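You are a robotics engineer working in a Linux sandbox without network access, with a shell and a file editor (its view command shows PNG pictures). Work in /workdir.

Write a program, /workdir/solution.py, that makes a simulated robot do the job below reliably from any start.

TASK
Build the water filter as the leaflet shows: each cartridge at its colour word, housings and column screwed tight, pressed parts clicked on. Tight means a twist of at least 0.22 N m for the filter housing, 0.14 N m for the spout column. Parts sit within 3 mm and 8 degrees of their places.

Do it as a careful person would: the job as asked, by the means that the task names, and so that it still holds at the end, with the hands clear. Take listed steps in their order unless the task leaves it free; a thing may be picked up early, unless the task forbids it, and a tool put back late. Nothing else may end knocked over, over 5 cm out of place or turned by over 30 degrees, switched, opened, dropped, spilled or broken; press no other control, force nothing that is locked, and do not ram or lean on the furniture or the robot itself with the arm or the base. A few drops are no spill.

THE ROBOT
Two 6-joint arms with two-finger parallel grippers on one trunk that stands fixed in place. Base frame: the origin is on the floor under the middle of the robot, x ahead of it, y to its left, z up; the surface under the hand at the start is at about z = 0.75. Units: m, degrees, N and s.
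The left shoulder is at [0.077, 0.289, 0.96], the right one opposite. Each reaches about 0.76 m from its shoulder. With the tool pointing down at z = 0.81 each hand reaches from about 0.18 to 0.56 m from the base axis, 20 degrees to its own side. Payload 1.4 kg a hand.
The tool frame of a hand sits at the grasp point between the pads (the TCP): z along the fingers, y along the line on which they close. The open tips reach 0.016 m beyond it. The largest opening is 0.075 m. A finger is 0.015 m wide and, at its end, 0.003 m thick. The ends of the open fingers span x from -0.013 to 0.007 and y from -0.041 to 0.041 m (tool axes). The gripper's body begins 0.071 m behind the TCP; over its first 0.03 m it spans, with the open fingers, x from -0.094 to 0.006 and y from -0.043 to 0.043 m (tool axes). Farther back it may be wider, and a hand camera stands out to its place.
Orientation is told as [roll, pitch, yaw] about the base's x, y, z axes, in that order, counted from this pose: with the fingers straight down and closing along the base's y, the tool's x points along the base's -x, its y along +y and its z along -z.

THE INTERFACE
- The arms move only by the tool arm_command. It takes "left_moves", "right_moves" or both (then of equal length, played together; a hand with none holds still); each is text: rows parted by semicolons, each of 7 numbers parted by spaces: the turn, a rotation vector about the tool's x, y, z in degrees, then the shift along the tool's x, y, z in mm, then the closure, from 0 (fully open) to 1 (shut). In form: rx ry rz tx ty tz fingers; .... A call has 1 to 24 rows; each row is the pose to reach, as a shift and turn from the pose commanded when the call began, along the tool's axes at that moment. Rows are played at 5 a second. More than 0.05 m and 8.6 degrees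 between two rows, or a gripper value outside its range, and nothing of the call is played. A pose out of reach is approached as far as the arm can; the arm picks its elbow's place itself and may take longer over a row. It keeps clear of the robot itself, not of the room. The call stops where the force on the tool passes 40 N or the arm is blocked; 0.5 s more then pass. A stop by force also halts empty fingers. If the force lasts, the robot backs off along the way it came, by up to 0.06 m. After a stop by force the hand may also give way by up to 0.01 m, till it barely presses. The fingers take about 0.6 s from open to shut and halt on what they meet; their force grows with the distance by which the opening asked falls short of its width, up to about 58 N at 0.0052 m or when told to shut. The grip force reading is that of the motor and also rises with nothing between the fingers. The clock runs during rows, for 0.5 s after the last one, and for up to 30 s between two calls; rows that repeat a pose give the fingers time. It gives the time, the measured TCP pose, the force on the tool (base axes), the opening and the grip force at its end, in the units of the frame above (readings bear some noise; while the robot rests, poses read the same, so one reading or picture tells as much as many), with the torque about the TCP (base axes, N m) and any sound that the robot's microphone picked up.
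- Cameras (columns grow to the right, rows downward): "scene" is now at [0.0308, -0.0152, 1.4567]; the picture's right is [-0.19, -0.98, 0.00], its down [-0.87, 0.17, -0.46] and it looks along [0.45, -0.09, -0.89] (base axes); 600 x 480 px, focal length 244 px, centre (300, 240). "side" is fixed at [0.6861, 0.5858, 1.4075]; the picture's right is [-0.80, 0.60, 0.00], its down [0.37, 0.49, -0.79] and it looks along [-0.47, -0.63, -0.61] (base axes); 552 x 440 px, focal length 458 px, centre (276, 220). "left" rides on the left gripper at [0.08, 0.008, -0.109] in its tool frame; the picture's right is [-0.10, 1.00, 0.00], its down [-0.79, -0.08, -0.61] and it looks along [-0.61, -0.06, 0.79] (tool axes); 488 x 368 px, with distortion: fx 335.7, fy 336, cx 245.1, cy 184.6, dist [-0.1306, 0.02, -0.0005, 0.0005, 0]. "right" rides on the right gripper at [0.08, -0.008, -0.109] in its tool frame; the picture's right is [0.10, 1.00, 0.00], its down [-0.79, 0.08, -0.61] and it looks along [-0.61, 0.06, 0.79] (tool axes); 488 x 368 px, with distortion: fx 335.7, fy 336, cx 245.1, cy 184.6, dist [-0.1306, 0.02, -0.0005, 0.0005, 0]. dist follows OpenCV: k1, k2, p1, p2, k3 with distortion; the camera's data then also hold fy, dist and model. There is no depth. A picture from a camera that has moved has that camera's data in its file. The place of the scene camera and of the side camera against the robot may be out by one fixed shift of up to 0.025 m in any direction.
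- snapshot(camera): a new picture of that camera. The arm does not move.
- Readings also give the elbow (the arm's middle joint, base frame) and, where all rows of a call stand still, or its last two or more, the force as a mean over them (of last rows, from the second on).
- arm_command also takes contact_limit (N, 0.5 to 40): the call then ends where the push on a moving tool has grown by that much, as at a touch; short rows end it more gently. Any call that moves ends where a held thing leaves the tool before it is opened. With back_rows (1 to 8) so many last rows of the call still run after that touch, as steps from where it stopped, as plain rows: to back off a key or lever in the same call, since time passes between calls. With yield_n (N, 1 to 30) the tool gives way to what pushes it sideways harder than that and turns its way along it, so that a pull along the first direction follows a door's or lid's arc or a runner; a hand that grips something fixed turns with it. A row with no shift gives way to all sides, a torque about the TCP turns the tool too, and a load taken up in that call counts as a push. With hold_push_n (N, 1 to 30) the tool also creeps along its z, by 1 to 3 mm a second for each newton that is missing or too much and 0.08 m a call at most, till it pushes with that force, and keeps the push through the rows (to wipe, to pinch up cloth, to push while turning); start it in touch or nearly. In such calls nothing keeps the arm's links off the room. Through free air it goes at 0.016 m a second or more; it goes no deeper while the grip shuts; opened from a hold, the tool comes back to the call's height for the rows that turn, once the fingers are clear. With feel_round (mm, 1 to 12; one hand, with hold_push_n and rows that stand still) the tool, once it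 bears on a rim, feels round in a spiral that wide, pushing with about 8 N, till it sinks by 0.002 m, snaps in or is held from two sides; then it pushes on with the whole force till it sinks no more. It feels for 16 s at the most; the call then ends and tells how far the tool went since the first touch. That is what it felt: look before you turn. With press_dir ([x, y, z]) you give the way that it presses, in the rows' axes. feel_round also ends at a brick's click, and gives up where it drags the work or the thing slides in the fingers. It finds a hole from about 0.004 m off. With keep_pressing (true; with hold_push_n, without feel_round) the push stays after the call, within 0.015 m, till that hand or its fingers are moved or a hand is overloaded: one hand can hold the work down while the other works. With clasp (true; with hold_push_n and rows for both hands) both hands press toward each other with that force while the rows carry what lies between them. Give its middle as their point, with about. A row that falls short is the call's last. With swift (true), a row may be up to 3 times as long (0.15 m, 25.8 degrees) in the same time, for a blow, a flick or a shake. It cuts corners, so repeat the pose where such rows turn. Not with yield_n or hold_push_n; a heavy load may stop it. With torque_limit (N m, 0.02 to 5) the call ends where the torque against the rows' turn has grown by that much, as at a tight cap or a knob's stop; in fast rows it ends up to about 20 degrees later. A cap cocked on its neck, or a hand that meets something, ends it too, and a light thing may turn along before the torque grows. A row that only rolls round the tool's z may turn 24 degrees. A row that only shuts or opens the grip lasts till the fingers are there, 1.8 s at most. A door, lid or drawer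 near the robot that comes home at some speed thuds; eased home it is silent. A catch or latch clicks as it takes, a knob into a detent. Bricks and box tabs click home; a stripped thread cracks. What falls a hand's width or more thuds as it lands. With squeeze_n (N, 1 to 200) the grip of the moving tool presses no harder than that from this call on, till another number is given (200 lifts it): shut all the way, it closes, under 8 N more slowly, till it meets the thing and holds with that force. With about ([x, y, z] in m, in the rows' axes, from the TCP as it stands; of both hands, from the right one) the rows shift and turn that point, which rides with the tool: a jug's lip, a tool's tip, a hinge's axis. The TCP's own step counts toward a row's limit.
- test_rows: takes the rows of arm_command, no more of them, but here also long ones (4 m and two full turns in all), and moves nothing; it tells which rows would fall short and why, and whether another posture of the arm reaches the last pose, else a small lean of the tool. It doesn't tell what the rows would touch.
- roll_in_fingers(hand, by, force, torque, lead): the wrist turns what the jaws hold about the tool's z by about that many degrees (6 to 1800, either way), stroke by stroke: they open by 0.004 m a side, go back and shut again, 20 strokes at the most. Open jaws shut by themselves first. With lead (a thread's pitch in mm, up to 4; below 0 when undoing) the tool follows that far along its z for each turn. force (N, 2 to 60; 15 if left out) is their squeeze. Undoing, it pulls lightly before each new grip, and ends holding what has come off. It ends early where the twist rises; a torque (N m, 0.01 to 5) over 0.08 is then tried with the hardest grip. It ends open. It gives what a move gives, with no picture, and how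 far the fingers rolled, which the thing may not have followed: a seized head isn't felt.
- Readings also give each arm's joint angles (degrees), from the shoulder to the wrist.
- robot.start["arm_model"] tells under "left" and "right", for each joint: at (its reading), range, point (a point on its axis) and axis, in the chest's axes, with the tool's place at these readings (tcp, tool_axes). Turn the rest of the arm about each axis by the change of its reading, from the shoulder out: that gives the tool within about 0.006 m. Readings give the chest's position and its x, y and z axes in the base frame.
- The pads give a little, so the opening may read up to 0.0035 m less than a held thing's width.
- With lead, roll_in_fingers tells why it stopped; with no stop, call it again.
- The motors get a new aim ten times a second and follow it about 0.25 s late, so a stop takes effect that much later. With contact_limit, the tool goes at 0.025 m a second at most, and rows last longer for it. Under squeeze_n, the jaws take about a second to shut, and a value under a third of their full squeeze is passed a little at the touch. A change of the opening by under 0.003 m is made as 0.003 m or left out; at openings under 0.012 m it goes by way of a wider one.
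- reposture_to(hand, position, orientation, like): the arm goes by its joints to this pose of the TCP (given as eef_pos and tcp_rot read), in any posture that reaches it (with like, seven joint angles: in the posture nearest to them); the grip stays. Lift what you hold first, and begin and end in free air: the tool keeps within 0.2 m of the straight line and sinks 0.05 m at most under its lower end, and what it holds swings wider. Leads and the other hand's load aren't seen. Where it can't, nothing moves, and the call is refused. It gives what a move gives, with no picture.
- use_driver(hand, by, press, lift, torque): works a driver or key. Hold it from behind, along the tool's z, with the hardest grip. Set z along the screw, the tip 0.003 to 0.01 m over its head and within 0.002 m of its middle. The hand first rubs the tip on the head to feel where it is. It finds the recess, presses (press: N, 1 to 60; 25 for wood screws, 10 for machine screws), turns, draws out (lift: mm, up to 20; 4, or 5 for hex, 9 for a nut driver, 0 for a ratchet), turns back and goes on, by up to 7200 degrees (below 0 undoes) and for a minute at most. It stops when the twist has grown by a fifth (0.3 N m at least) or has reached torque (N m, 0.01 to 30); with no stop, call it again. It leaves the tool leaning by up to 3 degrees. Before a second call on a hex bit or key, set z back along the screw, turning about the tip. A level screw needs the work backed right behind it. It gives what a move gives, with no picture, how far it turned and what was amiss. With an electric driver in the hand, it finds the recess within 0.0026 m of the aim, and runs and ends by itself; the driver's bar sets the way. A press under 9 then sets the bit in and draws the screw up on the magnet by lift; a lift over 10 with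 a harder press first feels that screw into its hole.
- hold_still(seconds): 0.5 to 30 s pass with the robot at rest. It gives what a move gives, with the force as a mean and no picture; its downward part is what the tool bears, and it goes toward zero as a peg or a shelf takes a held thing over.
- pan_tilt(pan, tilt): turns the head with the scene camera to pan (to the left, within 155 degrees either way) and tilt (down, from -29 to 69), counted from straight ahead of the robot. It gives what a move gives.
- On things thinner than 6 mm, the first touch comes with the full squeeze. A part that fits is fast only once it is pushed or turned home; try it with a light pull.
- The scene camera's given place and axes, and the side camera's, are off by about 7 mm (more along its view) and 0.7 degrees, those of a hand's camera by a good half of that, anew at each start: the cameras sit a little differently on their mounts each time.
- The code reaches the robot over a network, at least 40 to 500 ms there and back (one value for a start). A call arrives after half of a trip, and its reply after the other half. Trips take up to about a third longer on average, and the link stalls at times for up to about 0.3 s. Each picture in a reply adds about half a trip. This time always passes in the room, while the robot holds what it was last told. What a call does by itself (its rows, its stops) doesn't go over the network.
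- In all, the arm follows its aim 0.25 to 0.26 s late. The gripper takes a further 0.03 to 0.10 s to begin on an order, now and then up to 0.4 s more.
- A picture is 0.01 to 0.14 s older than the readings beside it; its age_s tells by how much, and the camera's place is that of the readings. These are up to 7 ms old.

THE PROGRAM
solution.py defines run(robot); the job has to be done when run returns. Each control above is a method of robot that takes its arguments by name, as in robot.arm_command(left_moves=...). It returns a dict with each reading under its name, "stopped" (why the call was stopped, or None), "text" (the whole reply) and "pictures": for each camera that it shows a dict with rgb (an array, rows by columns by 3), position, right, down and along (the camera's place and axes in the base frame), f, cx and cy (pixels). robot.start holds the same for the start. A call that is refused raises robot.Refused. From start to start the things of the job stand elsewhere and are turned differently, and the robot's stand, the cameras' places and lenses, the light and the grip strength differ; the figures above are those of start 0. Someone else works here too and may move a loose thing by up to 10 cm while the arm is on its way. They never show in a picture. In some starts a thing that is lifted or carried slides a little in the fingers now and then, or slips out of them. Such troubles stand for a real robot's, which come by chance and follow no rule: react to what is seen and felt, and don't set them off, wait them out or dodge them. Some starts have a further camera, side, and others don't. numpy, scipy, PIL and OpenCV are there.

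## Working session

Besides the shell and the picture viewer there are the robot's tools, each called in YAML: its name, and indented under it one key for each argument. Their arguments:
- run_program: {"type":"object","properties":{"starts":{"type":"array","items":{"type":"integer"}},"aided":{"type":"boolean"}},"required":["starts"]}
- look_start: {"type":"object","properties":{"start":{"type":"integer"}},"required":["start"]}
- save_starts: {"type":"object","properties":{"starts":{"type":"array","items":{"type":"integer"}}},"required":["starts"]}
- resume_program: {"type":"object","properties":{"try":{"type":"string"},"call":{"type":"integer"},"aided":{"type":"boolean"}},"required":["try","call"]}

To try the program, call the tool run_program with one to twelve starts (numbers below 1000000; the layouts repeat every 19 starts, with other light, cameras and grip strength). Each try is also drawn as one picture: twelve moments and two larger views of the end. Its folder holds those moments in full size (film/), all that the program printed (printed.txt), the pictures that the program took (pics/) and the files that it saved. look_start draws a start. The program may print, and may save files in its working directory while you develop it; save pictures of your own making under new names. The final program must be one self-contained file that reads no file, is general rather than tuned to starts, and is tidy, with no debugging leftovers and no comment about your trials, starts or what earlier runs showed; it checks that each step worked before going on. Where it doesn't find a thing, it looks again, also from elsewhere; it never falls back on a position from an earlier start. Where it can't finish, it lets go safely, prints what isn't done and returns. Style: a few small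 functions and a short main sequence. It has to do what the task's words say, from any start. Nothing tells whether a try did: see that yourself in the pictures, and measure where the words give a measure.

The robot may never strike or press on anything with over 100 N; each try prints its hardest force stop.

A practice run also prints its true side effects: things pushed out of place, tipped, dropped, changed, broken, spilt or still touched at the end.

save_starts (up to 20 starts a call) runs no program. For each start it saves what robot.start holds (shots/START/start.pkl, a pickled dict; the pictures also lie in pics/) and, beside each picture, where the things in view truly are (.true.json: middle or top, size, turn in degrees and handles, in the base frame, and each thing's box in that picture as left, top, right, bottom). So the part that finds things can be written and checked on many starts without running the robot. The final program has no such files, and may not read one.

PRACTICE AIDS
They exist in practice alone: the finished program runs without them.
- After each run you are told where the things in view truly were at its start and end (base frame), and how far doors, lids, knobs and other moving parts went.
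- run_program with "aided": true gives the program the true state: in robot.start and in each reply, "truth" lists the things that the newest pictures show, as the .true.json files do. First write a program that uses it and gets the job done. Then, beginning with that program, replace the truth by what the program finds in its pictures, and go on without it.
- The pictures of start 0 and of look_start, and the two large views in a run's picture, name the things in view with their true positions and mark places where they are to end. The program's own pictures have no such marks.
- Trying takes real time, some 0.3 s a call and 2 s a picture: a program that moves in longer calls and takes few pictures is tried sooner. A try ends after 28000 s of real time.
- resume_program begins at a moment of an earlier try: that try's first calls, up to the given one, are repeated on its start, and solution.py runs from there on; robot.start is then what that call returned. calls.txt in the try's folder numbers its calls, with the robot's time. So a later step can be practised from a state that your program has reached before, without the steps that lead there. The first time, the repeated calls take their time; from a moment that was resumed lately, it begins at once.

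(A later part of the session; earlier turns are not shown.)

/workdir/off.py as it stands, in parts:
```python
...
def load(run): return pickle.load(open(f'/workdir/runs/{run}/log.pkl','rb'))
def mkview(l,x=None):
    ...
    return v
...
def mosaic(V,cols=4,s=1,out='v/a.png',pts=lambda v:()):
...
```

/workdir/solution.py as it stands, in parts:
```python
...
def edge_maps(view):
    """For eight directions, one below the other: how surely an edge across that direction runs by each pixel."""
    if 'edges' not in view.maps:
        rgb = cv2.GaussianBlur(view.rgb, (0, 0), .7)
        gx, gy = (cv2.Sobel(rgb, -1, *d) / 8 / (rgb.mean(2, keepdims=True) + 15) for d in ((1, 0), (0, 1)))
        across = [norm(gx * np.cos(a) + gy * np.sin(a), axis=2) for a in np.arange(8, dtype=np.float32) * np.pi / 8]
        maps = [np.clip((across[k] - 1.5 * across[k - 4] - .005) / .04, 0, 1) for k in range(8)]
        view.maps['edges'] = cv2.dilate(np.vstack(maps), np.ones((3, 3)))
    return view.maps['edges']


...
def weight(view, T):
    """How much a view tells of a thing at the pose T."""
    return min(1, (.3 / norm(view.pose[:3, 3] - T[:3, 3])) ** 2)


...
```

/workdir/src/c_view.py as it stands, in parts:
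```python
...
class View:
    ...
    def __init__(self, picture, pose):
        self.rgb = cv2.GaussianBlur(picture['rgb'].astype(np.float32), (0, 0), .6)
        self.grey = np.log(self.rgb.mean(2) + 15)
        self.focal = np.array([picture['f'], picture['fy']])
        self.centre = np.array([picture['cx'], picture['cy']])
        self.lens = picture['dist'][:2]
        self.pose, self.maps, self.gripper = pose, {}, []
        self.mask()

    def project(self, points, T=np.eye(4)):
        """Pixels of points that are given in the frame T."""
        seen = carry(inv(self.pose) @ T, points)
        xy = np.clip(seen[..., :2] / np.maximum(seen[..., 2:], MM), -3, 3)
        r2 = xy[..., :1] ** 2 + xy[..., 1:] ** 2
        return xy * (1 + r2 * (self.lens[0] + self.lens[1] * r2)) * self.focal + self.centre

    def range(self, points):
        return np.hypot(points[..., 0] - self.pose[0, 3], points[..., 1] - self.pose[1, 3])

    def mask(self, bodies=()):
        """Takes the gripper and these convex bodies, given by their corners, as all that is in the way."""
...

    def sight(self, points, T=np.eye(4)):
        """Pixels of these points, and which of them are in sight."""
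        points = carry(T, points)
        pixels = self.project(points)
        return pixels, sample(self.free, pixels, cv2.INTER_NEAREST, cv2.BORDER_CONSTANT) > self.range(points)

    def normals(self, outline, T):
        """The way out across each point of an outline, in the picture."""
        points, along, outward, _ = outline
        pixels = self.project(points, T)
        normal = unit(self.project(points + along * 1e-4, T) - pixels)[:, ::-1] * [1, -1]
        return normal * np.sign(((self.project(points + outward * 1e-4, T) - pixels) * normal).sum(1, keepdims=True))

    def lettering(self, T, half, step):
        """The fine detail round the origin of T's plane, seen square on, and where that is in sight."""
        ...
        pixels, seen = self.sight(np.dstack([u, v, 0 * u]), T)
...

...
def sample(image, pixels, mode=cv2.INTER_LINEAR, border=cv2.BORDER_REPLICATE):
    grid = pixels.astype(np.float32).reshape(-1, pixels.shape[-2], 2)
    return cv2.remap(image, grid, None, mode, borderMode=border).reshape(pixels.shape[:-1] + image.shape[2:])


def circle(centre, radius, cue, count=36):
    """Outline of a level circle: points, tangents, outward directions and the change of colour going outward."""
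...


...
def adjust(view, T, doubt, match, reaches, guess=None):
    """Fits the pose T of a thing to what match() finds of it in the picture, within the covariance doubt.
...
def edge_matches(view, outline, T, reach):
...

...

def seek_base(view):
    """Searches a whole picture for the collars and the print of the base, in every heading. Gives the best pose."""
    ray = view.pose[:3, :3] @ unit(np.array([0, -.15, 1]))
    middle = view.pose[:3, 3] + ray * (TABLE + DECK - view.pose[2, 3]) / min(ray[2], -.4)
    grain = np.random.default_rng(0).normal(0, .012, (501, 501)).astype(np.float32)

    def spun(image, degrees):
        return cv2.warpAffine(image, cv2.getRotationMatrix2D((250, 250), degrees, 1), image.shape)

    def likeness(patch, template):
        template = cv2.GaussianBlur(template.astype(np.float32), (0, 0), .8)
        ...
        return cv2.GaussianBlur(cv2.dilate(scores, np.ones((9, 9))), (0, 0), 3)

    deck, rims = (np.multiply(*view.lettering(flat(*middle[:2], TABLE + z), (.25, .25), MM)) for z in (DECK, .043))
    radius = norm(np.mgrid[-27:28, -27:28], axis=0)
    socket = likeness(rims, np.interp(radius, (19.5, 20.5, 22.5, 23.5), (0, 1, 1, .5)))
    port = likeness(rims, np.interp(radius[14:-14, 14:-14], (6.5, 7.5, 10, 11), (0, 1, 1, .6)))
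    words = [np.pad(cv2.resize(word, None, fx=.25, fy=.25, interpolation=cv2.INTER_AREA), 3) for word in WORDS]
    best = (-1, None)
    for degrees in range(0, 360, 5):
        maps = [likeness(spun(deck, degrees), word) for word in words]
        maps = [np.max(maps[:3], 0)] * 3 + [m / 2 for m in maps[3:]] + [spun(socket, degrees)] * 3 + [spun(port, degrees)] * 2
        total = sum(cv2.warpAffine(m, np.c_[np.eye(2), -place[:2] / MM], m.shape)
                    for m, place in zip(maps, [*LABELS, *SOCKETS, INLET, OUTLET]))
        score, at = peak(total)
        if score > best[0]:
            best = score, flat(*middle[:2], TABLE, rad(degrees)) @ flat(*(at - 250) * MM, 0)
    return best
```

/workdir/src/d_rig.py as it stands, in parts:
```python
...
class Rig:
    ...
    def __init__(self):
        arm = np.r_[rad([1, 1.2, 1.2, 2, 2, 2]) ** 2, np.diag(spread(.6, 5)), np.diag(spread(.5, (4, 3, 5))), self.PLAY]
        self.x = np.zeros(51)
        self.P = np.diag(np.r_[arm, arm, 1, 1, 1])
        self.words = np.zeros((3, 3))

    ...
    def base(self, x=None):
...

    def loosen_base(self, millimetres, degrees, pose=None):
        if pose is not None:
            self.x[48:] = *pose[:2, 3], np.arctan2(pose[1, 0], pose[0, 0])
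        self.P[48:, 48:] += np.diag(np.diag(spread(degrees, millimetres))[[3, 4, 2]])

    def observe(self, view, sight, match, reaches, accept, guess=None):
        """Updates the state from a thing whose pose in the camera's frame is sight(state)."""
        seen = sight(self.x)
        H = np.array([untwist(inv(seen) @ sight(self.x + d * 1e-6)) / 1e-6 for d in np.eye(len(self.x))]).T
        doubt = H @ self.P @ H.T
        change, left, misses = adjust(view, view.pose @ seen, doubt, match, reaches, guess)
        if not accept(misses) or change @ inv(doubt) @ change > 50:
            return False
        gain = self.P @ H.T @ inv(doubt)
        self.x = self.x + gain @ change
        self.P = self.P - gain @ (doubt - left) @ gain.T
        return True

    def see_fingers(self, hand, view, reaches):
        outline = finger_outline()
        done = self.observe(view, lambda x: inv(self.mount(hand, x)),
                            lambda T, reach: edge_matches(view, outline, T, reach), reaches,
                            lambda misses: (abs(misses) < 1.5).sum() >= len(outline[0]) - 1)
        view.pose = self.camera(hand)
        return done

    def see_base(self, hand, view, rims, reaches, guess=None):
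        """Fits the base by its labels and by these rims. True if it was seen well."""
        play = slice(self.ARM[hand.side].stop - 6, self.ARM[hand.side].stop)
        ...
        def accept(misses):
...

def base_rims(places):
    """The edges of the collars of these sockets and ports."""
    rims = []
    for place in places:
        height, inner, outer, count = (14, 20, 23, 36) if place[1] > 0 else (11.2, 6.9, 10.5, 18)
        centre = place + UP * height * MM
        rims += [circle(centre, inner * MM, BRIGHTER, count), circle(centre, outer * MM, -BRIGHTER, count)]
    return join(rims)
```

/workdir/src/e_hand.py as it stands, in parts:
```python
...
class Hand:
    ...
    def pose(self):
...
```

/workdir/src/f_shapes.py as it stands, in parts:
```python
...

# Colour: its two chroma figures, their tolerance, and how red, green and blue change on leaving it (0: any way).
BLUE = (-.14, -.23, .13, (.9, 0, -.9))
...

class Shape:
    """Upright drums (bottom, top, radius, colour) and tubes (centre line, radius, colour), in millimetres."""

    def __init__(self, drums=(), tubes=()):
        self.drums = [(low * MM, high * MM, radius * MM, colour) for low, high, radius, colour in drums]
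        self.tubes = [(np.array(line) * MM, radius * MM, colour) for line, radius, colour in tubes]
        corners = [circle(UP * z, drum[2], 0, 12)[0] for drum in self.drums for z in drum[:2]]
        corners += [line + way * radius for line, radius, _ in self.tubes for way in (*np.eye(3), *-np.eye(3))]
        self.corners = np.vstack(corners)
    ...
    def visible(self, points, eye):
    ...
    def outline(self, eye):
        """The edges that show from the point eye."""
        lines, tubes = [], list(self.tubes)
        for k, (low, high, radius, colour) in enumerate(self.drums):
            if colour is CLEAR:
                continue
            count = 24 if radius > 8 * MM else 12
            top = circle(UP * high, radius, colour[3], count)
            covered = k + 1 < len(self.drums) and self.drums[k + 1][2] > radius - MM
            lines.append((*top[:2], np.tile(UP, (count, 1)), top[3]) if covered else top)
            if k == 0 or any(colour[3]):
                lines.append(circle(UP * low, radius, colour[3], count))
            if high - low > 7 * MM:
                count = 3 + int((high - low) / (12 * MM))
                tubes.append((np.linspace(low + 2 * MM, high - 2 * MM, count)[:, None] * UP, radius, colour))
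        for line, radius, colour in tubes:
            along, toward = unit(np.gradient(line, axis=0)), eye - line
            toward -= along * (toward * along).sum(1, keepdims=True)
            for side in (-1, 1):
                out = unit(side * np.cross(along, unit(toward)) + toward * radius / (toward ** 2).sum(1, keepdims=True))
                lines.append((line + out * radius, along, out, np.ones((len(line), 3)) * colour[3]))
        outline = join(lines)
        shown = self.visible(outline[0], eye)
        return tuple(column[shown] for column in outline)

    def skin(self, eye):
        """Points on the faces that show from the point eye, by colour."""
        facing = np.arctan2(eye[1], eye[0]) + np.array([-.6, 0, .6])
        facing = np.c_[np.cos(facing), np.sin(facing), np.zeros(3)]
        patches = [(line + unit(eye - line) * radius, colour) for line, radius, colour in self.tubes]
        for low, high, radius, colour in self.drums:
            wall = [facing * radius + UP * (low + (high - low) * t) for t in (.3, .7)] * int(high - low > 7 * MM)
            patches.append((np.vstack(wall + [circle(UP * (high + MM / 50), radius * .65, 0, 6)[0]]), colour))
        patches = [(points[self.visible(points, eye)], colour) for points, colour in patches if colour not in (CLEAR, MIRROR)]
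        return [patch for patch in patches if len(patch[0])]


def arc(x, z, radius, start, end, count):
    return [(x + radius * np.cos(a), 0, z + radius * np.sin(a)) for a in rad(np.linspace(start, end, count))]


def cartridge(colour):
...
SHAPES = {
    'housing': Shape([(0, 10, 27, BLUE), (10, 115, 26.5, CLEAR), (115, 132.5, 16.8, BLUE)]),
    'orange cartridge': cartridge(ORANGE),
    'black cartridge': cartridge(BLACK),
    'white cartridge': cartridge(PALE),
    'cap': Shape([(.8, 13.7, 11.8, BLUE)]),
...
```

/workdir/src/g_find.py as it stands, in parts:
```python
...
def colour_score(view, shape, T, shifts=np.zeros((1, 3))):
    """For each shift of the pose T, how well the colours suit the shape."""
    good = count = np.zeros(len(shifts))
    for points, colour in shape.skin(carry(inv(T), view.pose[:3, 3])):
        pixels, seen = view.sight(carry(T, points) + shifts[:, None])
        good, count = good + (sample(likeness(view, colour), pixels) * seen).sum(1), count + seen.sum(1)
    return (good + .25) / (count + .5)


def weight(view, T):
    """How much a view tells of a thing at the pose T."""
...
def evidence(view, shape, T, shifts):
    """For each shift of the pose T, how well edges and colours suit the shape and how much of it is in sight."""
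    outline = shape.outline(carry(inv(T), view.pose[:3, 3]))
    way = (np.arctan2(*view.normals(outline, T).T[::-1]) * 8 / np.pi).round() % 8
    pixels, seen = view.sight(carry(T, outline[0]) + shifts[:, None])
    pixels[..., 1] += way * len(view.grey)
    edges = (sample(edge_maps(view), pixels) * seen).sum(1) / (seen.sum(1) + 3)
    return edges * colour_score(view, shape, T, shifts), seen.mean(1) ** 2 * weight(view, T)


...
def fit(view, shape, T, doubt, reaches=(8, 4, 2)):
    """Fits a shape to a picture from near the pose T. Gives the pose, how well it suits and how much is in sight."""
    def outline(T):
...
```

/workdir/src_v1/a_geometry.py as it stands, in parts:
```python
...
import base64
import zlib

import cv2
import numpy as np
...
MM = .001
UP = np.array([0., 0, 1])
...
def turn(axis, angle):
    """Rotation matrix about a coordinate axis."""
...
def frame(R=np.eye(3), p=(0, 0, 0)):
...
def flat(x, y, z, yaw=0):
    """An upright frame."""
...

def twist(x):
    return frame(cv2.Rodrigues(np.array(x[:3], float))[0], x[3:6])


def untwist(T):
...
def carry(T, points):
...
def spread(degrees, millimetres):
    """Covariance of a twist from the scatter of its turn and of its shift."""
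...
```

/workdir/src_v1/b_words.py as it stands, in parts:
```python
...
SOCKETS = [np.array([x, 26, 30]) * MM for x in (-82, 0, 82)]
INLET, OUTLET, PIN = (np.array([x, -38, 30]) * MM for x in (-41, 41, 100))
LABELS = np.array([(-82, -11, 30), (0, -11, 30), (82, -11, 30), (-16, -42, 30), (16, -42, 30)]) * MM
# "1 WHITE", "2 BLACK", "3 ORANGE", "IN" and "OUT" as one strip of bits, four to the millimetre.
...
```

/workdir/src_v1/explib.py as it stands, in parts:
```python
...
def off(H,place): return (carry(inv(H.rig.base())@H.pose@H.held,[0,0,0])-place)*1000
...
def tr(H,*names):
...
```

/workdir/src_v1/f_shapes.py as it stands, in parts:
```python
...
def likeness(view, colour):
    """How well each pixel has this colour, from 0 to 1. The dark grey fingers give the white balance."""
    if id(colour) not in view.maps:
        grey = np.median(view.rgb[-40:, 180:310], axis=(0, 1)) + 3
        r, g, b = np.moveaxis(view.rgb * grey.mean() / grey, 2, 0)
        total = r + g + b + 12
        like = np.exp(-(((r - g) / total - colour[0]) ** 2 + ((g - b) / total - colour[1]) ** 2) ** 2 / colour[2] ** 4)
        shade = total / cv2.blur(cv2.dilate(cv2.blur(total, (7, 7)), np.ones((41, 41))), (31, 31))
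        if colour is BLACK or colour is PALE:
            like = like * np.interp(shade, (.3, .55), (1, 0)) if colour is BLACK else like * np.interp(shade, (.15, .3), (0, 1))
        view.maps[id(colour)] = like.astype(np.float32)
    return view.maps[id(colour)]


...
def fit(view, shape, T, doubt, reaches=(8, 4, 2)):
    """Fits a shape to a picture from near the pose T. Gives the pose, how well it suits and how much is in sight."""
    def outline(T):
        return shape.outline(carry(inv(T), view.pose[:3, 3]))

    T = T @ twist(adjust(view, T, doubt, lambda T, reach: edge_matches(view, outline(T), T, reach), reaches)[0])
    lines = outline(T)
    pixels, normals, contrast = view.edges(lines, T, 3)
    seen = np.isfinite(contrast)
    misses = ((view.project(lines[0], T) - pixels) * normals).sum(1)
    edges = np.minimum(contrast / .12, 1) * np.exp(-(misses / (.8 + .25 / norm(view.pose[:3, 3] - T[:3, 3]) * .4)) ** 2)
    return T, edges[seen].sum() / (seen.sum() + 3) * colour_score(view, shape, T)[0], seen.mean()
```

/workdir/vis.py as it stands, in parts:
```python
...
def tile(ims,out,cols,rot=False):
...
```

```bash
cd /workdir; for s in 20 19; do grep -v opp runs/020_start$s/dev.txt | cut -c1-150|tail -22; done; grep -E "seek|align" runs/020_start{26,30,33,36}/dev.txt | cut -c10-; python3 -c "
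from off import *
V=[]
for s in (20,19):
  S=[l for l in load(f'020_start{s}') if l[0]=='snap' and l[2]=='left']
  V+=[(k,mkview(l)) for k,l in enumerate(S)][:4]
mosaic(V,4,1,'v/a.png')
"
```

```text
aligned False
right seek 3.4410667 [ 0.55 -0.13]
  True [-0.2  0.2 -0.4 -5.3  7.3  3.1] [ 0.48 -0.16  0.93]
  True [ 0.4 -0.  -0.1 -2.  -1.4  0.3] [ 0.41 -0.18  0.93]
  True [-0.2 -0.3  0.2 -1.7  1.   1.1] [ 0.49 -0.12  0.93]
  True [ 0.2 -0.2 -0.2 -0.5 -0.5 -0.8] [ 0.34 -0.1   0.93]
  True [ 0.1  0.  -0.  -0.5  0.  -0.1] [ 0.48 -0.2   0.93]
aligned False
left seek 1.197101 [ 0.49 -0.18]
left seek 1.2354946 [ 0.51 -0.02]
left seek 1.225948 [ 0.49 -0.21]
Traceback (most recent call last):
  File "solution.py", line 815, in run
    try: main(robot)
         ~~~~^^^^^^^
  File "solution.py", line 860, in main
    vs=vantages(H,spots[k]);H.go(vs[k%2]);v=H.look();LOG[-1][3]['tag']='cal';sc,B=seek_base(v);say(H.side,'seek',sc,B[:2,3])
                  ~~~~~^^^
IndexError: list index out of range

  True [-0.2 -0.1 -0.2  0.3  0.2  2.7] [ 0.28 -0.14  0.93]
   #11 27s arm_command {}  {'right hand out of reach, approached as far as the arm can': "row 4 (row 4: the arm would meet the robot's body; short by 
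  True [ 0.1 -0.   0.1  0.1 -0.5  0.3] [ 0.22 -0.18  0.93]
  True [ 0.4  0.   0.3  0.  -0.7 -0.3] [ 0.28 -0.1   0.93]
  True [-0.  -0.  -0.2  0.6 -0.   0.4] [ 0.13 -0.13  0.93]
  True [ 0.1  0.  -0.  -1.  -0.1 -0.1] [ 0.32 -0.14  0.93]
aligned True
left seek 1.6392157 [ 0.28 -0.13]
left seek 1.1020844 [ 0.28 -0.11]
left seek 1.5471025 [ 0.28 -0.13]
left seek 1.0924184 [ 0.28 -0.18]
left seek 1.5901663 [ 0.28 -0.13]
left seek 1.1950318 [ 0.3  -0.16]
Traceback (most recent call last):
  File "solution.py", line 815, in run
    try: main(robot)
         ~~~~^^^^^^^
  File "solution.py", line 860, in main
    vs=vantages(H,spots[k]);H.go(vs[k%2]);v=H.look();LOG[-1][3]['tag']='cal';sc,B=seek_base(v);say(H.side,'seek',sc,B[:2,3])
                  ~~~~~^^^
IndexError: list index out of range

start26/dev.txt:aligned False
start26/dev.txt:right seek 3.8708935 [ 0.55 -0.14]
start26/dev.txt:aligned True
start26/dev.txt:left seek 2.2303448 [ 0.55 -0.17]
start30/dev.txt:aligned False
start30/dev.txt:right seek 2.292268 [ 0.36 -0.02]
start30/dev.txt:aligned False
start30/dev.txt:left seek 3.2715054 [ 0.34 -0.06]
start33/dev.txt:aligned True
start33/dev.txt:right seek 3.4511693 [ 0.5  -0.03]
start33/dev.txt:aligned True
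start33/dev.txt:left seek 4.1252356 [ 0.5  -0.05]
start36/dev.txt:aligned False
start36/dev.txt:right seek 3.3949804 [ 0.45 -0.03]
start36/dev.txt:aligned True
start36/dev.txt:left seek 3.9086344 [ 0.45 -0.05]
```

View /workdir/v/a.png

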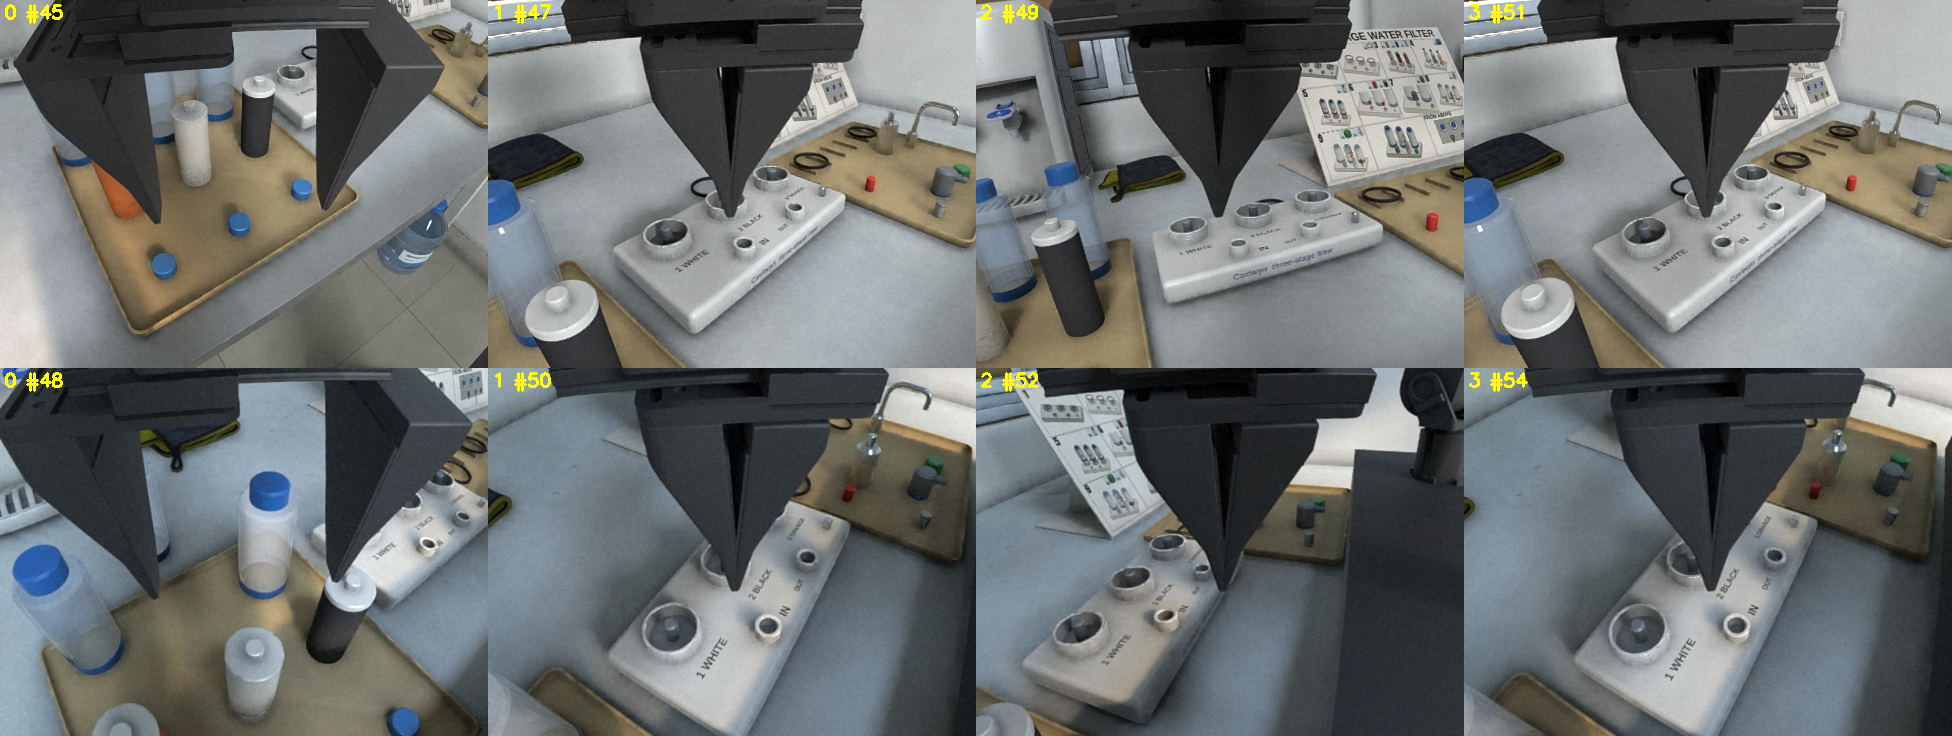

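```bash
cd /workdir; cat > t7.py <<'EOF'
from off import *
ims=[]
for s in (20,19):
  S=[l for l in load(f'020_start{s}') if l[0]=='snap' and l[2]=='left']
  for l in S[1:3]:
    v=mkview(l);B=v.rig.base();p,seen=v.lettering(flat(*B[:2,3],.78),(.2,.2),MM);im=np.dstack([np.clip(128+p*400,0,255)*(.5+.5*seen)]*3).astype(np.uint8)
    for q in [*LABELS,*SOCKETS,INLET,OUTLET]: c=(carry(B,q)-B[:3,3])[:2]*1000+200;cv2.circle(im,tuple(int(a) for a in c),3,(255,0,0),-1)
    ims.append(im);print(s,v.rig.x[12:18]*1000,B[:2,3],v.pose[:3,3])
tile(ims,'v/a.png',4)
EOF
python3 t7.py
```

```text
20 [0. 0. 0. 0. 0. 0.] [ 0.55 -0.13] [0.34 0.06 0.99]
20 [0. 0. 0. 0. 0. 0.] [ 0.55 -0.13] [ 0.21 -0.04  0.96]
19 [1.14 1.39 3.62 1.36 1.52 0.9 ] [ 0.36 -0.09] [0.25 0.06 1.02]
19 [1.14 1.39 3.62 1.36 1.52 0.9 ] [ 0.36 -0.09] [0.16 0.13 0.99]
```

View /workdir/v/a.png

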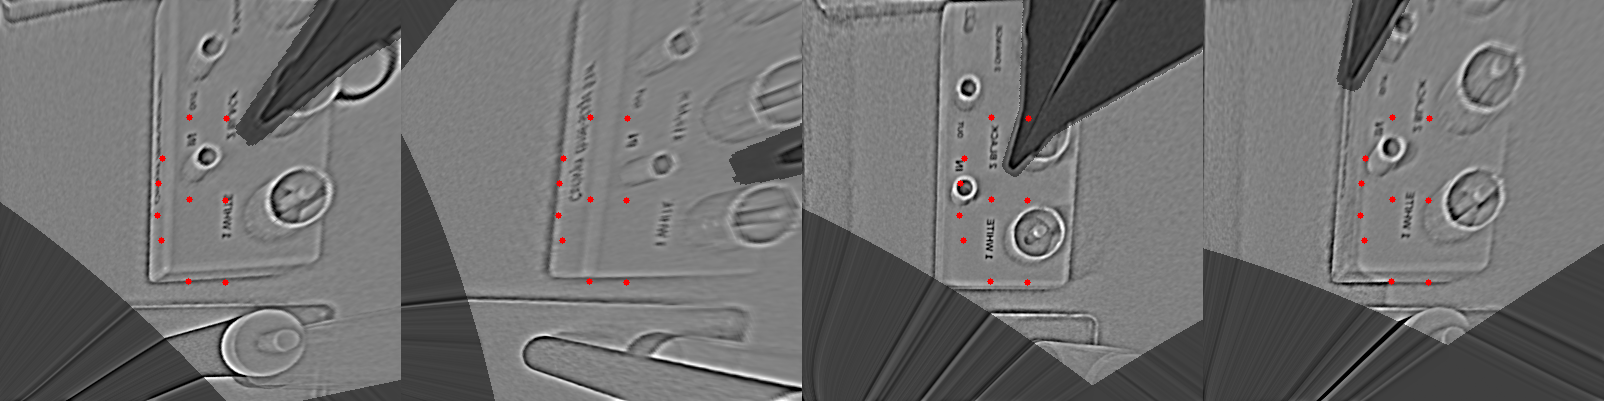

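```bash
cd /workdir; python3 - <<'EOF'
p='src/c_view.py';s=open(p).read()
old=s[s.index("    def project(self"):s.index("    def range(self")]
new='''    def project(self, points, T=np.eye(4), shifts=None):
        """Pixels of points that are given in the frame T; with shifts of that frame, a row for each."""
        seen = np.moveaxis(carry(inv(self.pose) @ T, points), -1, 0)
        if shifts is not None:
            seen = np.add(seen[:, None], (shifts @ self.pose[:3, :3]).T[..., None], dtype=np.float32)
        x, y = np.clip(seen[:2] / np.maximum(seen[2], MM), -3, 3)
        r2 = x * x + y * y
        bulge = 1 + r2 * (self.lens[0] + self.lens[1] * r2)
        return np.stack([v * bulge * f + c for v, f, c in zip((x, y), self.focal, self.centre)], -1)

'''
s=s.replace(old,new)
s=s.replace("""        self.focal = np.array([picture['f'], picture['fy']])
        self.centre = np.array([picture['cx'], picture['cy']])
        self.lens = picture['dist'][:2]
""","""        self.focal, self.centre = ([float(picture[key]) for key in keys] for keys in (('f', 'fy'), ('cx', 'cy')))
        self.lens = [float(k) for k in picture['dist'][:2]]
""")
old=s[s.index("    def sight(self"):s.index("    def normals(self")]
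new='''    def sight(self, points, T=np.eye(4), shifts=None):
        """Pixels of these points, and which of them are in sight."""
        pixels = self.project(points, T, shifts)
        away = self.range(carry(T, points)) if shifts is None else self.range(T[:3, 3] + shifts)[:, None]
        return pixels, sample(self.free, pixels, cv2.INTER_NEAREST, cv2.BORDER_CONSTANT) > away

'''
s=s.replace(old,new)
s=s.replace("grid = pixels.astype(np.float32).reshape","grid = np.asarray(pixels, np.float32).reshape")
s=s.replace('''def seek_base(view):
    """Searches a whole picture for the collars and the print of the base, in every heading. Gives the best pose."""
    ray''','''def seek_base(view, headings):
    """Searches a whole picture for the collars and the print of the base. Gives the best score and pose."""
    ray''').replace("for degrees in range(0, 360, 5):","for degrees in headings:")
open(p,'w').write(s)

p='src/d_rig.py';s=open(p).read()
old=s[s.index("        seen = sight(self.x)\n"):s.index("    def see_fingers")]
new='''        x = self.x
        for reaches in reaches, reaches[-1:]:
            seen = sight(x)
            H = np.array([untwist(inv(seen) @ sight(x + d * 1e-6)) / 1e-6 for d in np.eye(len(x))]).T
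            expected, doubt = view.pose @ seen @ twist(H @ (self.x - x)), H @ self.P @ H.T
            change, left, misses = adjust(view, expected, doubt, match, reaches, guess)
            if not accept(misses) or change @ inv(doubt) @ change > 50:
                return False
            gain = self.P @ H.T @ inv(doubt)
            x, guess = self.x + gain @ change, expected @ twist(change)
        self.x, self.P = x, self.P - gain @ (doubt - left) @ gain.T
        return True

'''
s=s.replace(old,new)
old=s[s.index("def base_rims"):]
new='''    def find_base(self, hand, view):
        """Seeks the base in a picture whose tilt is in doubt. True if it was found; else also gives the likeliest place."""
        pose, known, best = view.pose, self.words.any(), (0, None)
        headings = np.degrees(self.x[50]) + np.arange(-10, 11, 5) if known else range(0, 360, 5)
        for tilt in (0, 3, -3, 6, -6, 9, -9)[:7 if known else 3]:
            view.pose = tilted = pose @ frame(turn(0, rad(tilt)))
            score, base = seek_base(view, headings)
            view.pose, best = pose, max(best, (score, base), key=lambda found: found[0])
            if not known:
                self.x[48:] = *base[:2, 3], heading(base)
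            if score > 1.3 and self.see_base(hand, view, base_rims(HOLES), (12, 5, 3, 2), pose @ inv(tilted) @ base):
                return True, self.base()
        return False, best[1]


'''+old
s=s.replace("\n\n"+old,"\n"+new)
s=s.replace("self.P = np.diag(np.r_[arm, arm, 1, 1, 1])","self.P = np.diag(np.r_[arm, arm, .01, .01, .1])")
s=s.replace('''    def loosen_base(self, millimetres, degrees, pose=None):
        if pose is not None:
            self.x[48:] = *pose[:2, 3], np.arctan2(pose[1, 0], pose[0, 0])
''','''    def loosen_base(self, millimetres, degrees):
''')
open(p,'w').write(s)

p='src/a_geometry.py';s=open(p).read()
s=s.replace('''def twist(x):''','''def heading(T):
    return np.arctan2(T[1, 0], T[0, 0])


def twist(x):''');open(p,'w').write(s)
p='src/b_words.py';s=open(p).read()
s=s.replace("LABELS = ","HOLES = [*SOCKETS, INLET, OUTLET]\nLABELS = ",1);open(p,'w').write(s)
p='src/c_view.py';s=open(p).read();s=s.replace("[*LABELS, *SOCKETS, INLET, OUTLET]","[*LABELS, *HOLES]");open(p,'w').write(s)
p='src/g_find.py';s=open(p).read()
s=s.replace("view.sight(carry(T, points) + shifts[:, None])","view.sight(points, T, shifts)").replace("view.sight(carry(T, outline[0]) + shifts[:, None])","view.sight(outline[0], T, shifts)");open(p,'w').write(s)
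EOF
cat > t7.py <<'EOF'
from off import *
for s in (20,19):
  S=[l for l in load(f'020_start{s}') if l[0]=='snap' and l[2]=='left']
  for l in S[1:4]:
    v=mkview(l);v.rig.words[0,0]=1;t=time.time();ok,B=v.rig.find_base(v.hand,v);print(s,ok,B[:2,3]*1000,np.degrees(v.rig.x[:6]),time.time()-t)
EOF
python3 t7.py
cat > t8.py <<'EOF'
from off import *
for run in ['019_start5','019_start13','019_start16']+[f'020_start{s}' for s in (26,30,33,36)]:
    L=load(run);S=[l for l in L if l[0]=='snap'];m=[l for l in L if l[0]=='mark'][-1];x=m[2].copy();x[18:24]=x[42:48]=0
    V=[mkview(l,x) for l in S];tr={t['name']:t for v in V for t in v.truth};B=tr['filter base'];off=V[0].rig.base()@inv(flat(*B['centre'][:2],.75,rad(B['yaw'])))
    for name,k in(('carbon','black'),('sediment','white')):
        T=off@flat(*tr[name+' cartridge']['centre'][:2],.754);out=[]
        for v in V:
            if weight(v,T)<.4 or not v.sight(np.array([[0,0,.05]]),T)[1][0]: continue
            T1,q,s=fit(v,SHAPES[k+' cartridge'],T,spread(.5,5),(12,6,3))
            if q<.4 or s<.7: continue
            sk=SHAPES[k+' cartridge'].skin(carry(inv(T1),v.pose[:3,3]));px,seen=v.sight(sk[0][0],T1);b=sample(v.rgb,px)[seen].mean(1)
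            grey=np.median(v.rgb[-40:,180:310]);out.append((np.median(b)/np.percentile(v.rgb.mean(2),90),np.median(b)/grey,np.median(b)))
        print(run,k,*np.array(out).T.round(2)[:2],np.median(np.array(out)[:,2]))
EOF
python3 t8.py
```

```text
20 True [ 547.21 -129.29] [ 1.6   0.74  0.74  4.9  -0.77 -0.3 ] 0.5932440757751465
20 True [ 549.4 -130.7] [ 1.52  1.01  0.86  4.01 -1.05  0.09] 1.0288703441619873
20 True [ 547.67 -129.47] [ 1.52  0.75  0.75  4.77 -0.66 -0.32] 0.6288683414459229
19 True [346.41 -85.43] [1.29 1.27 0.87 3.33 0.39 1.46] 0.33161258697509766
19 True [344.34 -83.84] [1.11 1.58 1.2  3.14 0.3  1.04] 1.0139741897583008
19 True [346.11 -84.93] [1.24 1.29 0.87 3.41 0.26 1.56] 0.3194091320037842
019_start5 black [0.14 0.13] [0.62 0.39] 19.302856
019_start5 white [0.53 0.47 0.47 0.68] [2.39 2.57 2.24 1.99] 76.07305
019_start13 black [0.24 0.24 0.24 0.15 0.18 0.2  0.27 0.24] [0.74 0.98 0.98 0.62 0.7  0.89 1.42 1.  ] 28.464447
019_start13 white [0.85 0.8  0.89 0.82 0.69] [3.47 3.76 3.66 2.88 2.78] 102.48684
019_start16 black [0.14 0.14 0.15 0.17] [0.77 0.69 0.73 0.82] 20.215366
019_start16 white [0.68 0.54 0.72 0.67] [3.24 2.88 2.57 2.21] 84.07573
020_start26 black [0.22 0.18 0.19 0.28 0.28 0.23 0.24 0.26] [1.04 1.34 1.22 1.57 0.94 4.46 4.81 1.41] 30.940287
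020_start26 white [0.99 0.81 0.85 0.88] [6.45 2.66 7.18 7.89] 106.12737
020_start30 black [0.11 0.25 0.13 0.13 0.21 0.38 0.16 0.14] [0.5  1.35 0.62 0.45 0.83 1.1  0.44 0.7 ] 21.476757
020_start30 white [0.44 0.53 0.47 0.43] [1.54 1.54 1.29 2.23] 67.51743
020_start33 black [0.17 0.18 0.22 0.2  0.2  0.18 0.18 0.23] [0.91 1.11 3.28 0.69 3.56 1.55 1.39 1.87] 27.176168
020_start33 white [0.9  0.75 0.61 0.82 0.77] [3.15 5.82 5.67 6.71 5.9 ] 104.25806
020_start36 black [0.17 0.21 0.25 0.2  0.25 0.27] [0.79 2.47 0.7  0.83 0.9  1.07] 28.297825
020_start36 white [0.82 0.72 0.74 0.69 0.8 ] [2.34 2.66 2.92 2.43 2.75] 97.18581
```

```bash
cd /workdir; python3 - <<'EOF'
p='src/f_shapes.py';s=open(p).read()
old=s[s.index("# Colour: its"):s.index("class Shape")]
new='''# Two chroma figures and their tolerance; how red, green and blue change on leaving the colour (0: any way);
# and the brightness, against the bright parts of a picture, at which a pixel surely hasn't and surely has it.
Colour = namedtuple('Colour', 'red green tolerance cue shade', defaults=((0, 0, 0), (-1, 0)))
BLUE = Colour(-.14, -.23, .13, (.9, 0, -.9))
ORANGE = Colour(.3, .14, .11, (-1, 1, 0))
RED = Colour(.5, 0, .2, (-1, 1, 0))
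GREEN = Colour(-.27, .19, .16, (1.3, -1.3, 0))
BLACK = Colour(0, -.02, .12, (.58, .58, .58), (.45, .3))
WHITE = Colour(.01, .02, .08, shade=(.27, .4))
PALE = Colour(0, 0, .08, shade=(.12, .25))
MIRROR = Colour(0, 0, 9)
CLEAR = None


'''
s=s.replace(old,new).replace("colour[3]","colour.cue").replace("'white cartridge': cartridge(PALE)","'white cartridge': cartridge(WHITE)")
old=s[s.index("        patches = [(points[self.visible"):s.index("def arc(")]
s=s.replace(old,'''        skins = {colour: np.vstack([points for points, other in patches if other == colour]) for _, colour in patches}
        skins = [(points[self.visible(points, eye)], colour) for colour, points in skins.items() if colour not in (CLEAR, MIRROR)]
        return [skin for skin in skins if len(skin[0])]


''')
open(p,'w').write(s)
p='src/a_geometry.py';s=open(p).read();s=s.replace("import zlib\n","import zlib\nfrom collections import namedtuple\n");open(p,'w').write(s)
EOF
cat > src/g_find.py <<'EOF'

# ---------------------------------------------------------------- finding shapes in pictures

def likeness(view, colour):
    """How well each pixel has this colour, from 0 to 1. The dark grey fingers give the white balance."""
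    if 'chroma' not in view.maps:
        fingers = np.zeros(view.grey.shape, np.uint8)
        for piece in view.gripper[[1, 4]]:
            cv2.fillConvexPoly(fingers, cv2.convexHull(piece.round().astype(np.int32)), 1)
        grey = view.rgb[(fingers > 0) & (view.grey < np.percentile(view.grey[fingers > 0], 70))].mean(0) + 3
        r, g, b = np.moveaxis(view.rgb * grey.mean() / grey, 2, 0)
        total = r + g + b
        view.maps['chroma'] = (r - g) / (total + 12), (g - b) / (total + 12), total / np.percentile(total, 90)
    if colour not in view.maps:
        red, green, shade = view.maps['chroma']
        like = np.exp(-((red - colour.red) ** 2 + (green - colour.green) ** 2) ** 2 / colour.tolerance ** 4)
        view.maps[colour] = like * np.clip((shade - colour.shade[0]) / (colour.shade[1] - colour.shade[0]), 0, 1)
    return view.maps[colour]


def edge_maps(view):
    """For eight directions, one below the other: how surely an edge across that direction runs by each pixel."""
    if 'edges' not in view.maps:
        rgb = cv2.GaussianBlur(view.rgb, (0, 0), .7)
        gx, gy = (cv2.Sobel(rgb, -1, *d) / 8 / (rgb.mean(2, keepdims=True) + 15) for d in ((1, 0), (0, 1)))
        across = [norm(gx * np.cos(a) + gy * np.sin(a), axis=2) for a in np.arange(8, dtype=np.float32) * np.pi / 8]
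        maps = [np.clip((across[k] - 1.5 * across[k - 4] - .005) / .04, 0, 1) for k in range(8)]
        view.maps['edges'] = cv2.dilate(np.vstack(maps), np.ones((3, 3)))
    return view.maps['edges']


def colour_score(view, shape, T, shifts):
    """For each shift of the pose T, how well the worst of the shape's colours suits the picture."""
    scores = [np.ones(len(shifts))]
    for points, colour in shape.skin(carry(inv(T), view.pose[:3, 3])):
        pixels, seen = view.sight(points, T, shifts)
        scores.append(((sample(likeness(view, colour), pixels) * seen).sum(1) + .3) / (seen.sum(1) + .5))
    return np.min(scores, 0)


def edge_score(view, shape, T, shifts):
    """For each shift of the pose T, how much of the shape's outline is there and how much of it is in sight."""
    outline = shape.outline(carry(inv(T), view.pose[:3, 3]))
    way = (np.arctan2(*view.normals(outline, T).T[::-1]) * 8 / np.pi).round() % 8
    pixels, seen = view.sight(outline[0], T, shifts)
    pixels[..., 1] += way * len(view.grey)
    return (sample(edge_maps(view), pixels) * seen).sum(1) / (seen.sum(1) + 3), seen.mean(1)


def weight(view, T):
    """How much a view tells of a thing at the pose T."""
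    return min(1, (.3 / norm(view.pose[:3, 3] - T[:3, 3])) ** 2)


def grid(cells, step):
    line = (np.arange(cells) - (cells - 1) / 2) * step
    return np.array([(x, y, 0) for x in line for y in line])


def scan(views, shape, T, tiles, cells=30, step=3 * MM):
    """How well the shape suits all the views at each place of a grid of tiles round the pose T: places and scores."""
    shifts = grid(cells, step)
    middles = (np.moveaxis(np.indices((*tiles, 1)), 0, -1)[:, :, 0] - np.subtract((*tiles, 1), 1) / 2) * cells * step
    total, weights = np.zeros((2, tiles[0] * cells, tiles[1] * cells))
    for view in views:
        score, share = np.zeros((2, *total.shape))
        for i, j in np.ndindex(*tiles):
            at, tile = frame(p=middles[i, j]) @ T, np.s_[i * cells:(i + 1) * cells, j * cells:(j + 1) * cells]
            seen = view.sight(UP[None] * shape.height / 2, at, shifts)[1][:, 0] if weight(view, at) > .3 else [0]
            if np.mean(seen) > .1:
                suits = colour_score(view, shape, at, shifts)
                edges, seen = edge_score(view, shape, at, shifts) if (suits * seen).max() > .3 else (0, seen)
                score[tile], share[tile] = np.reshape([suits * edges, seen ** 2 * weight(view, at)], (2, cells, cells))
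        total += cv2.dilate(score, np.ones((3, 3))) * share
        weights += share
    score = cv2.GaussianBlur(total / (weights + .5), (0, 0), .7)
    places = (middles[:, None, :, None] + shifts.reshape(cells, 1, cells, 3)).reshape(*total.shape, 3)
    return T[:3, 3] + places, score - cv2.GaussianBlur(score, (0, 0), 24 * MM / step)


def best_heading(views, shape, T):
    """The pose T, turned so that the shape's nozzle or hook suits the views best."""
    def suits(T):
        found = [(edge_score(view, shape, T, grid(5, 1.5 * MM)), weight(view, T)) for view in views]
        return sum((edges * seen).max() * share for (edges, seen), share in found)

    return max((T @ flat(0, 0, 0, rad(degrees)) for degrees in range(0, 360, 6)), key=suits)


def fit(view, shape, T, doubt, reaches=(8, 4, 2)):
    """Fits a shape to a picture from near the pose T. Gives the pose, how well it suits and how much is in sight."""
    def outline(T):
        return shape.outline(carry(inv(T), view.pose[:3, 3]))

    T = T @ twist(adjust(view, T, doubt, lambda T, reach: edge_matches(view, outline(T), T, reach), reaches)[0])
    lines = outline(T)
    pixels, normals, contrast = view.edges(lines, T, 3)
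    seen = np.isfinite(contrast)
    misses = ((view.project(lines[0], T) - pixels) * normals).sum(1)
    edges = np.minimum(contrast / .12, 1) * np.exp(-(misses / (.8 + .1 / norm(view.pose[:3, 3] - T[:3, 3]))) ** 2)
    return T, edges[seen].sum() / (seen.sum() + 3) * colour_score(view, shape, T, grid(1, 0))[0], seen.mean()
EOF
cat > t6.py <<'EOF'
from off import *
NAME={'housing':'filter housing','orange cartridge':'mineral','black cartridge':'carbon','white cartridge':'sediment','cap':'cartridge cap','limiter':'limiter','seal':'seal','column':'column','elbow':'elbow','strainer':'strainer'}
BOX=np.array([(x,y,z) for x in(-125,125) for y in(-63,63) for z in(0,35)])*MM
for run in sys.argv[1:]:
  L=load(run);S=[l for l in L if l[0]=='snap'];m=[l for l in L if l[0]=='mark'][-1];x=m[2].copy();x[18:24]=x[42:48]=0
  V=[mkview(l,x) for l in S];TR={(t['name'],*t['centre']):t for v in V for t in v.truth}.values();B=[t for t in TR if t['name']=='filter base'][0];base=V[0].rig.base();off=flat(*B['centre'][:2],.75,rad(B['yaw']))@inv(base)
  V=[v for v in V if v.tag=='survey'];things=[];t0=time.time();print(run,len(V))
  for name,sh in SHAPES.items():
    for v in V: v.mask([carry(base,BOX)]+[carry(T,s.corners) for s,T in things])
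    t=time.time();P,M=scan(V,sh.core,flat(.47,0,.758 if name=='seal' else .753),(8,15));out=[];t=time.time()-t
    M[(abs(carry(inv(base),P)[...,:2])<[.125,.063]).all(-1)]=0;n=3 if name in('cap','seal','housing') else 1
    for k in range(n+1):
        for s,T in things: M[norm(P[...,:2]-T[:2,3],axis=-1)<max(s.radius+sh.radius-.008,.015)]=0
        ij=np.unravel_index(M.argmax(),M.shape);T=flat(*P[ij]);e=''
        if k<n:
            if sh.keyed: T=best_heading([v for v in V if v.sight(UP[None]*.02,T)[1][0]],sh,T);e='y%d'%np.degrees(heading(off@T))
            things.append((sh,T));c=[np.array(t['centre'][:2])-(off@T)[:2,3] for t in TR if NAME.get(name,'zz') in t['name']]
            if c: e+='%+d%+d'%tuple(min(c,key=norm)*1000)
        out.append(('(%d,%d)'%tuple((off@T)[:2,3]*1000) if k==n or not c else '')+'%.2f%s'%(M[ij],e))
    print('  ',name[:6],*out,end=';')
  print('\n',time.time()-t0)
EOF
(python3 t6.py 019_start5 019_start13 019_start16 020_start26 > /tmp/a.txt & python3 t6.py 020_start30 020_start33 020_start36 > /tmp/b.txt; wait; cat /tmp/a.txt /tmp/b.txt)
```

```text
019_start5 20
   housin 0.42+0-5 0.40+0-5 0.38+1-4 (554,599)0.03;   orange 0.46+2-5 (469,37)0.07;   black  0.48+0-4 (145,431)0.11;   white  0.43+0-5 (738,-528)0.14;   cap 0.51+0-4 0.49+0-4 0.42+1-4 (205,207)0.09;   knob (210,-317)0.41 (210,-299)0.10;   limite 0.33+1-3 (301,-195)0.06;   seal 0.59-1+2 0.58+0+0 0.52+0-3 (730,68)0.27;   column 0.51+0-3 (288,331)0.15;   elbow 0.41y174-5-1 (687,502)0.14;   spout (313,-387)0.46y-179 (520,-345)0.18;   strain 0.44+0-2 (725,-39)0.21;
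 18.752574682235718
019_start13 20
   housin 0.38+0+3 0.28+8+3 0.27+3+2 (156,-273)0.03;   orange 0.37-1+3 (252,-188)0.03;   black  0.52-1+0 (162,-263)0.09;   white  0.40-1+3 (705,294)0.13;   cap 0.51+0+3 0.46+0+0 0.44+0+3 (267,105)0.09;   knob (397,-419)0.56 (394,-401)0.07;   limite 0.48-1+2 (477,-272)0.07;   seal 0.55+0+1 0.48-6+1 0.42-6+0 (141,-237)0.12;   column (526,-395)0.42 (486,-128)0.20;   elbow 0.54y-167-9+1 (733,-395)0.18;   spout (499,-488)0.39y-179 (480,204)0.17;   strain 0.48+0+3 (751,-581)0.24;
 19.013673067092896
019_start16 20
   housin 0.50+0+0 0.46-1-1 0.29+5+0 (198,551)0.04;   orange 0.46-2-1 (389,-74)0.06;   black  0.49+0-2 (164,-238)0.10;   white  0.38-2-2 (660,-562)0.14;   cap 0.44+0-1 0.43+0+0 0.34-3+0 (309,144)0.08;   knob (314,-374)0.50 (748,-262)0.06;   limite 0.46-1+0 (399,-251)0.05;   seal 0.52-6+2 0.51-5+1 0.46-4+3 (152,-233)0.11;   column (395,-293)0.48 (749,-219)0.15;   elbow 0.52y-177-10+1 (774,249)0.18;   spout (418,-442)0.40y-177 (309,-239)0.18;   strain 0.46-3+1 (463,-182)0.23;
 19.88553023338318
020_start26 24
   housin 0.43-4+0 0.38-3-2 0.18-1-2 (770,229)0.03;   orange 0.41-3+0 (210,306)0.04;   black  0.49-3+0 (588,-443)0.08;   white  0.34-2+0 (723,290)0.16;   cap 0.51-5+0 0.51-3-3 0.45-2-2 (262,-381)0.12;   knob (411,-472)0.57 (408,-454)0.07;   limite 0.55+0+0 (514,-338)0.03;   seal 0.58-6+2 0.58-4+2 0.41-5+0 (137,-230)0.07;   column (510,-416)0.48 (702,-474)0.13;   elbow 0.59y179-8+0 (708,-441)0.16;   spout (513,-539)0.34y179 (741,-483)0.18;   strain 0.57-1+0 (475,88)0.20;
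 22.812431573867798
020_start30 24
   housin 0.50-4-2 0.49-1+0 0.37-4-2 (163,352)0.03;   orange 0.44-2-2 (413,55)0.09;   black  0.45-2+0 (270,254)0.14;   white  0.41-5+0 (277,-168)0.11;   cap 0.49-4+1 0.41-4-1 0.39-4+0 (181,151)0.09;   knob (213,-370)0.45 (216,-352)0.09;   limite 0.44-2+0 (299,-249)0.10;   seal 0.60-4+3 0.59-3+0 0.56-6-1 (737,16)0.18;   column 0.55-5+0 (412,166)0.13;   elbow 0.44y-179-12+1 (298,-168)0.18;   spout (316,-441)0.46y-179 (209,-238)0.27;   strain 0.47-4+0 (705,535)0.23;
 21.850533485412598
020_start33 24
   housin 0.53-2-3 0.49-3+0 0.39-3+0 (719,124)0.04;   orange 0.41-3-3 (208,-295)0.08;   black  0.37-1+0 (154,-247)0.09;   white  0.37-1-3 (741,-552)0.14;   cap 0.55-3+0 0.53-3+0 0.51-2-2 (777,-531)0.13;   knob (362,-375)0.55 (838,-294)0.06;   limite 0.49-4+1 (454,-221)0.05;   seal 0.49-5+2 0.46-2+3 0.44+3-10 (139,-232)0.12;   column (493,-305)0.48 (435,-77)0.13;   elbow 0.56y-179-10+3 (591,-97)0.20;   spout (467,-443)0.39y-179 (358,-237)0.17;   strain 0.49-3+2 (445,-170)0.19;
 22.733799934387207
020_start36 24
   housin 0.44-3+0 0.43-4-1 0.37-5-2 (643,101)0.02;   orange 0.42-3-2 (400,260)0.06;   black  0.40-3-2 (159,-247)0.10;   white  0.41-3-2 (657,-282)0.14;   cap 0.47-2-1 0.45-5-4 0.42-2-1 (313,151)0.10;   knob (315,-373)0.53 (315,-355)0.08;   limite 0.50-2+0 (414,-243)0.06;   seal 0.46-5+3 0.40+4-5 0.39-4+0 (839,12)0.13;   column (438,-285)0.43 (475,95)0.15;   elbow 0.52y-179-11+1 (564,614)0.18;   spout (417,-441)0.42y174 (306,-235)0.27;   strain 0.55-4+0 (735,-236)0.22;
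 23.528592348098755
```

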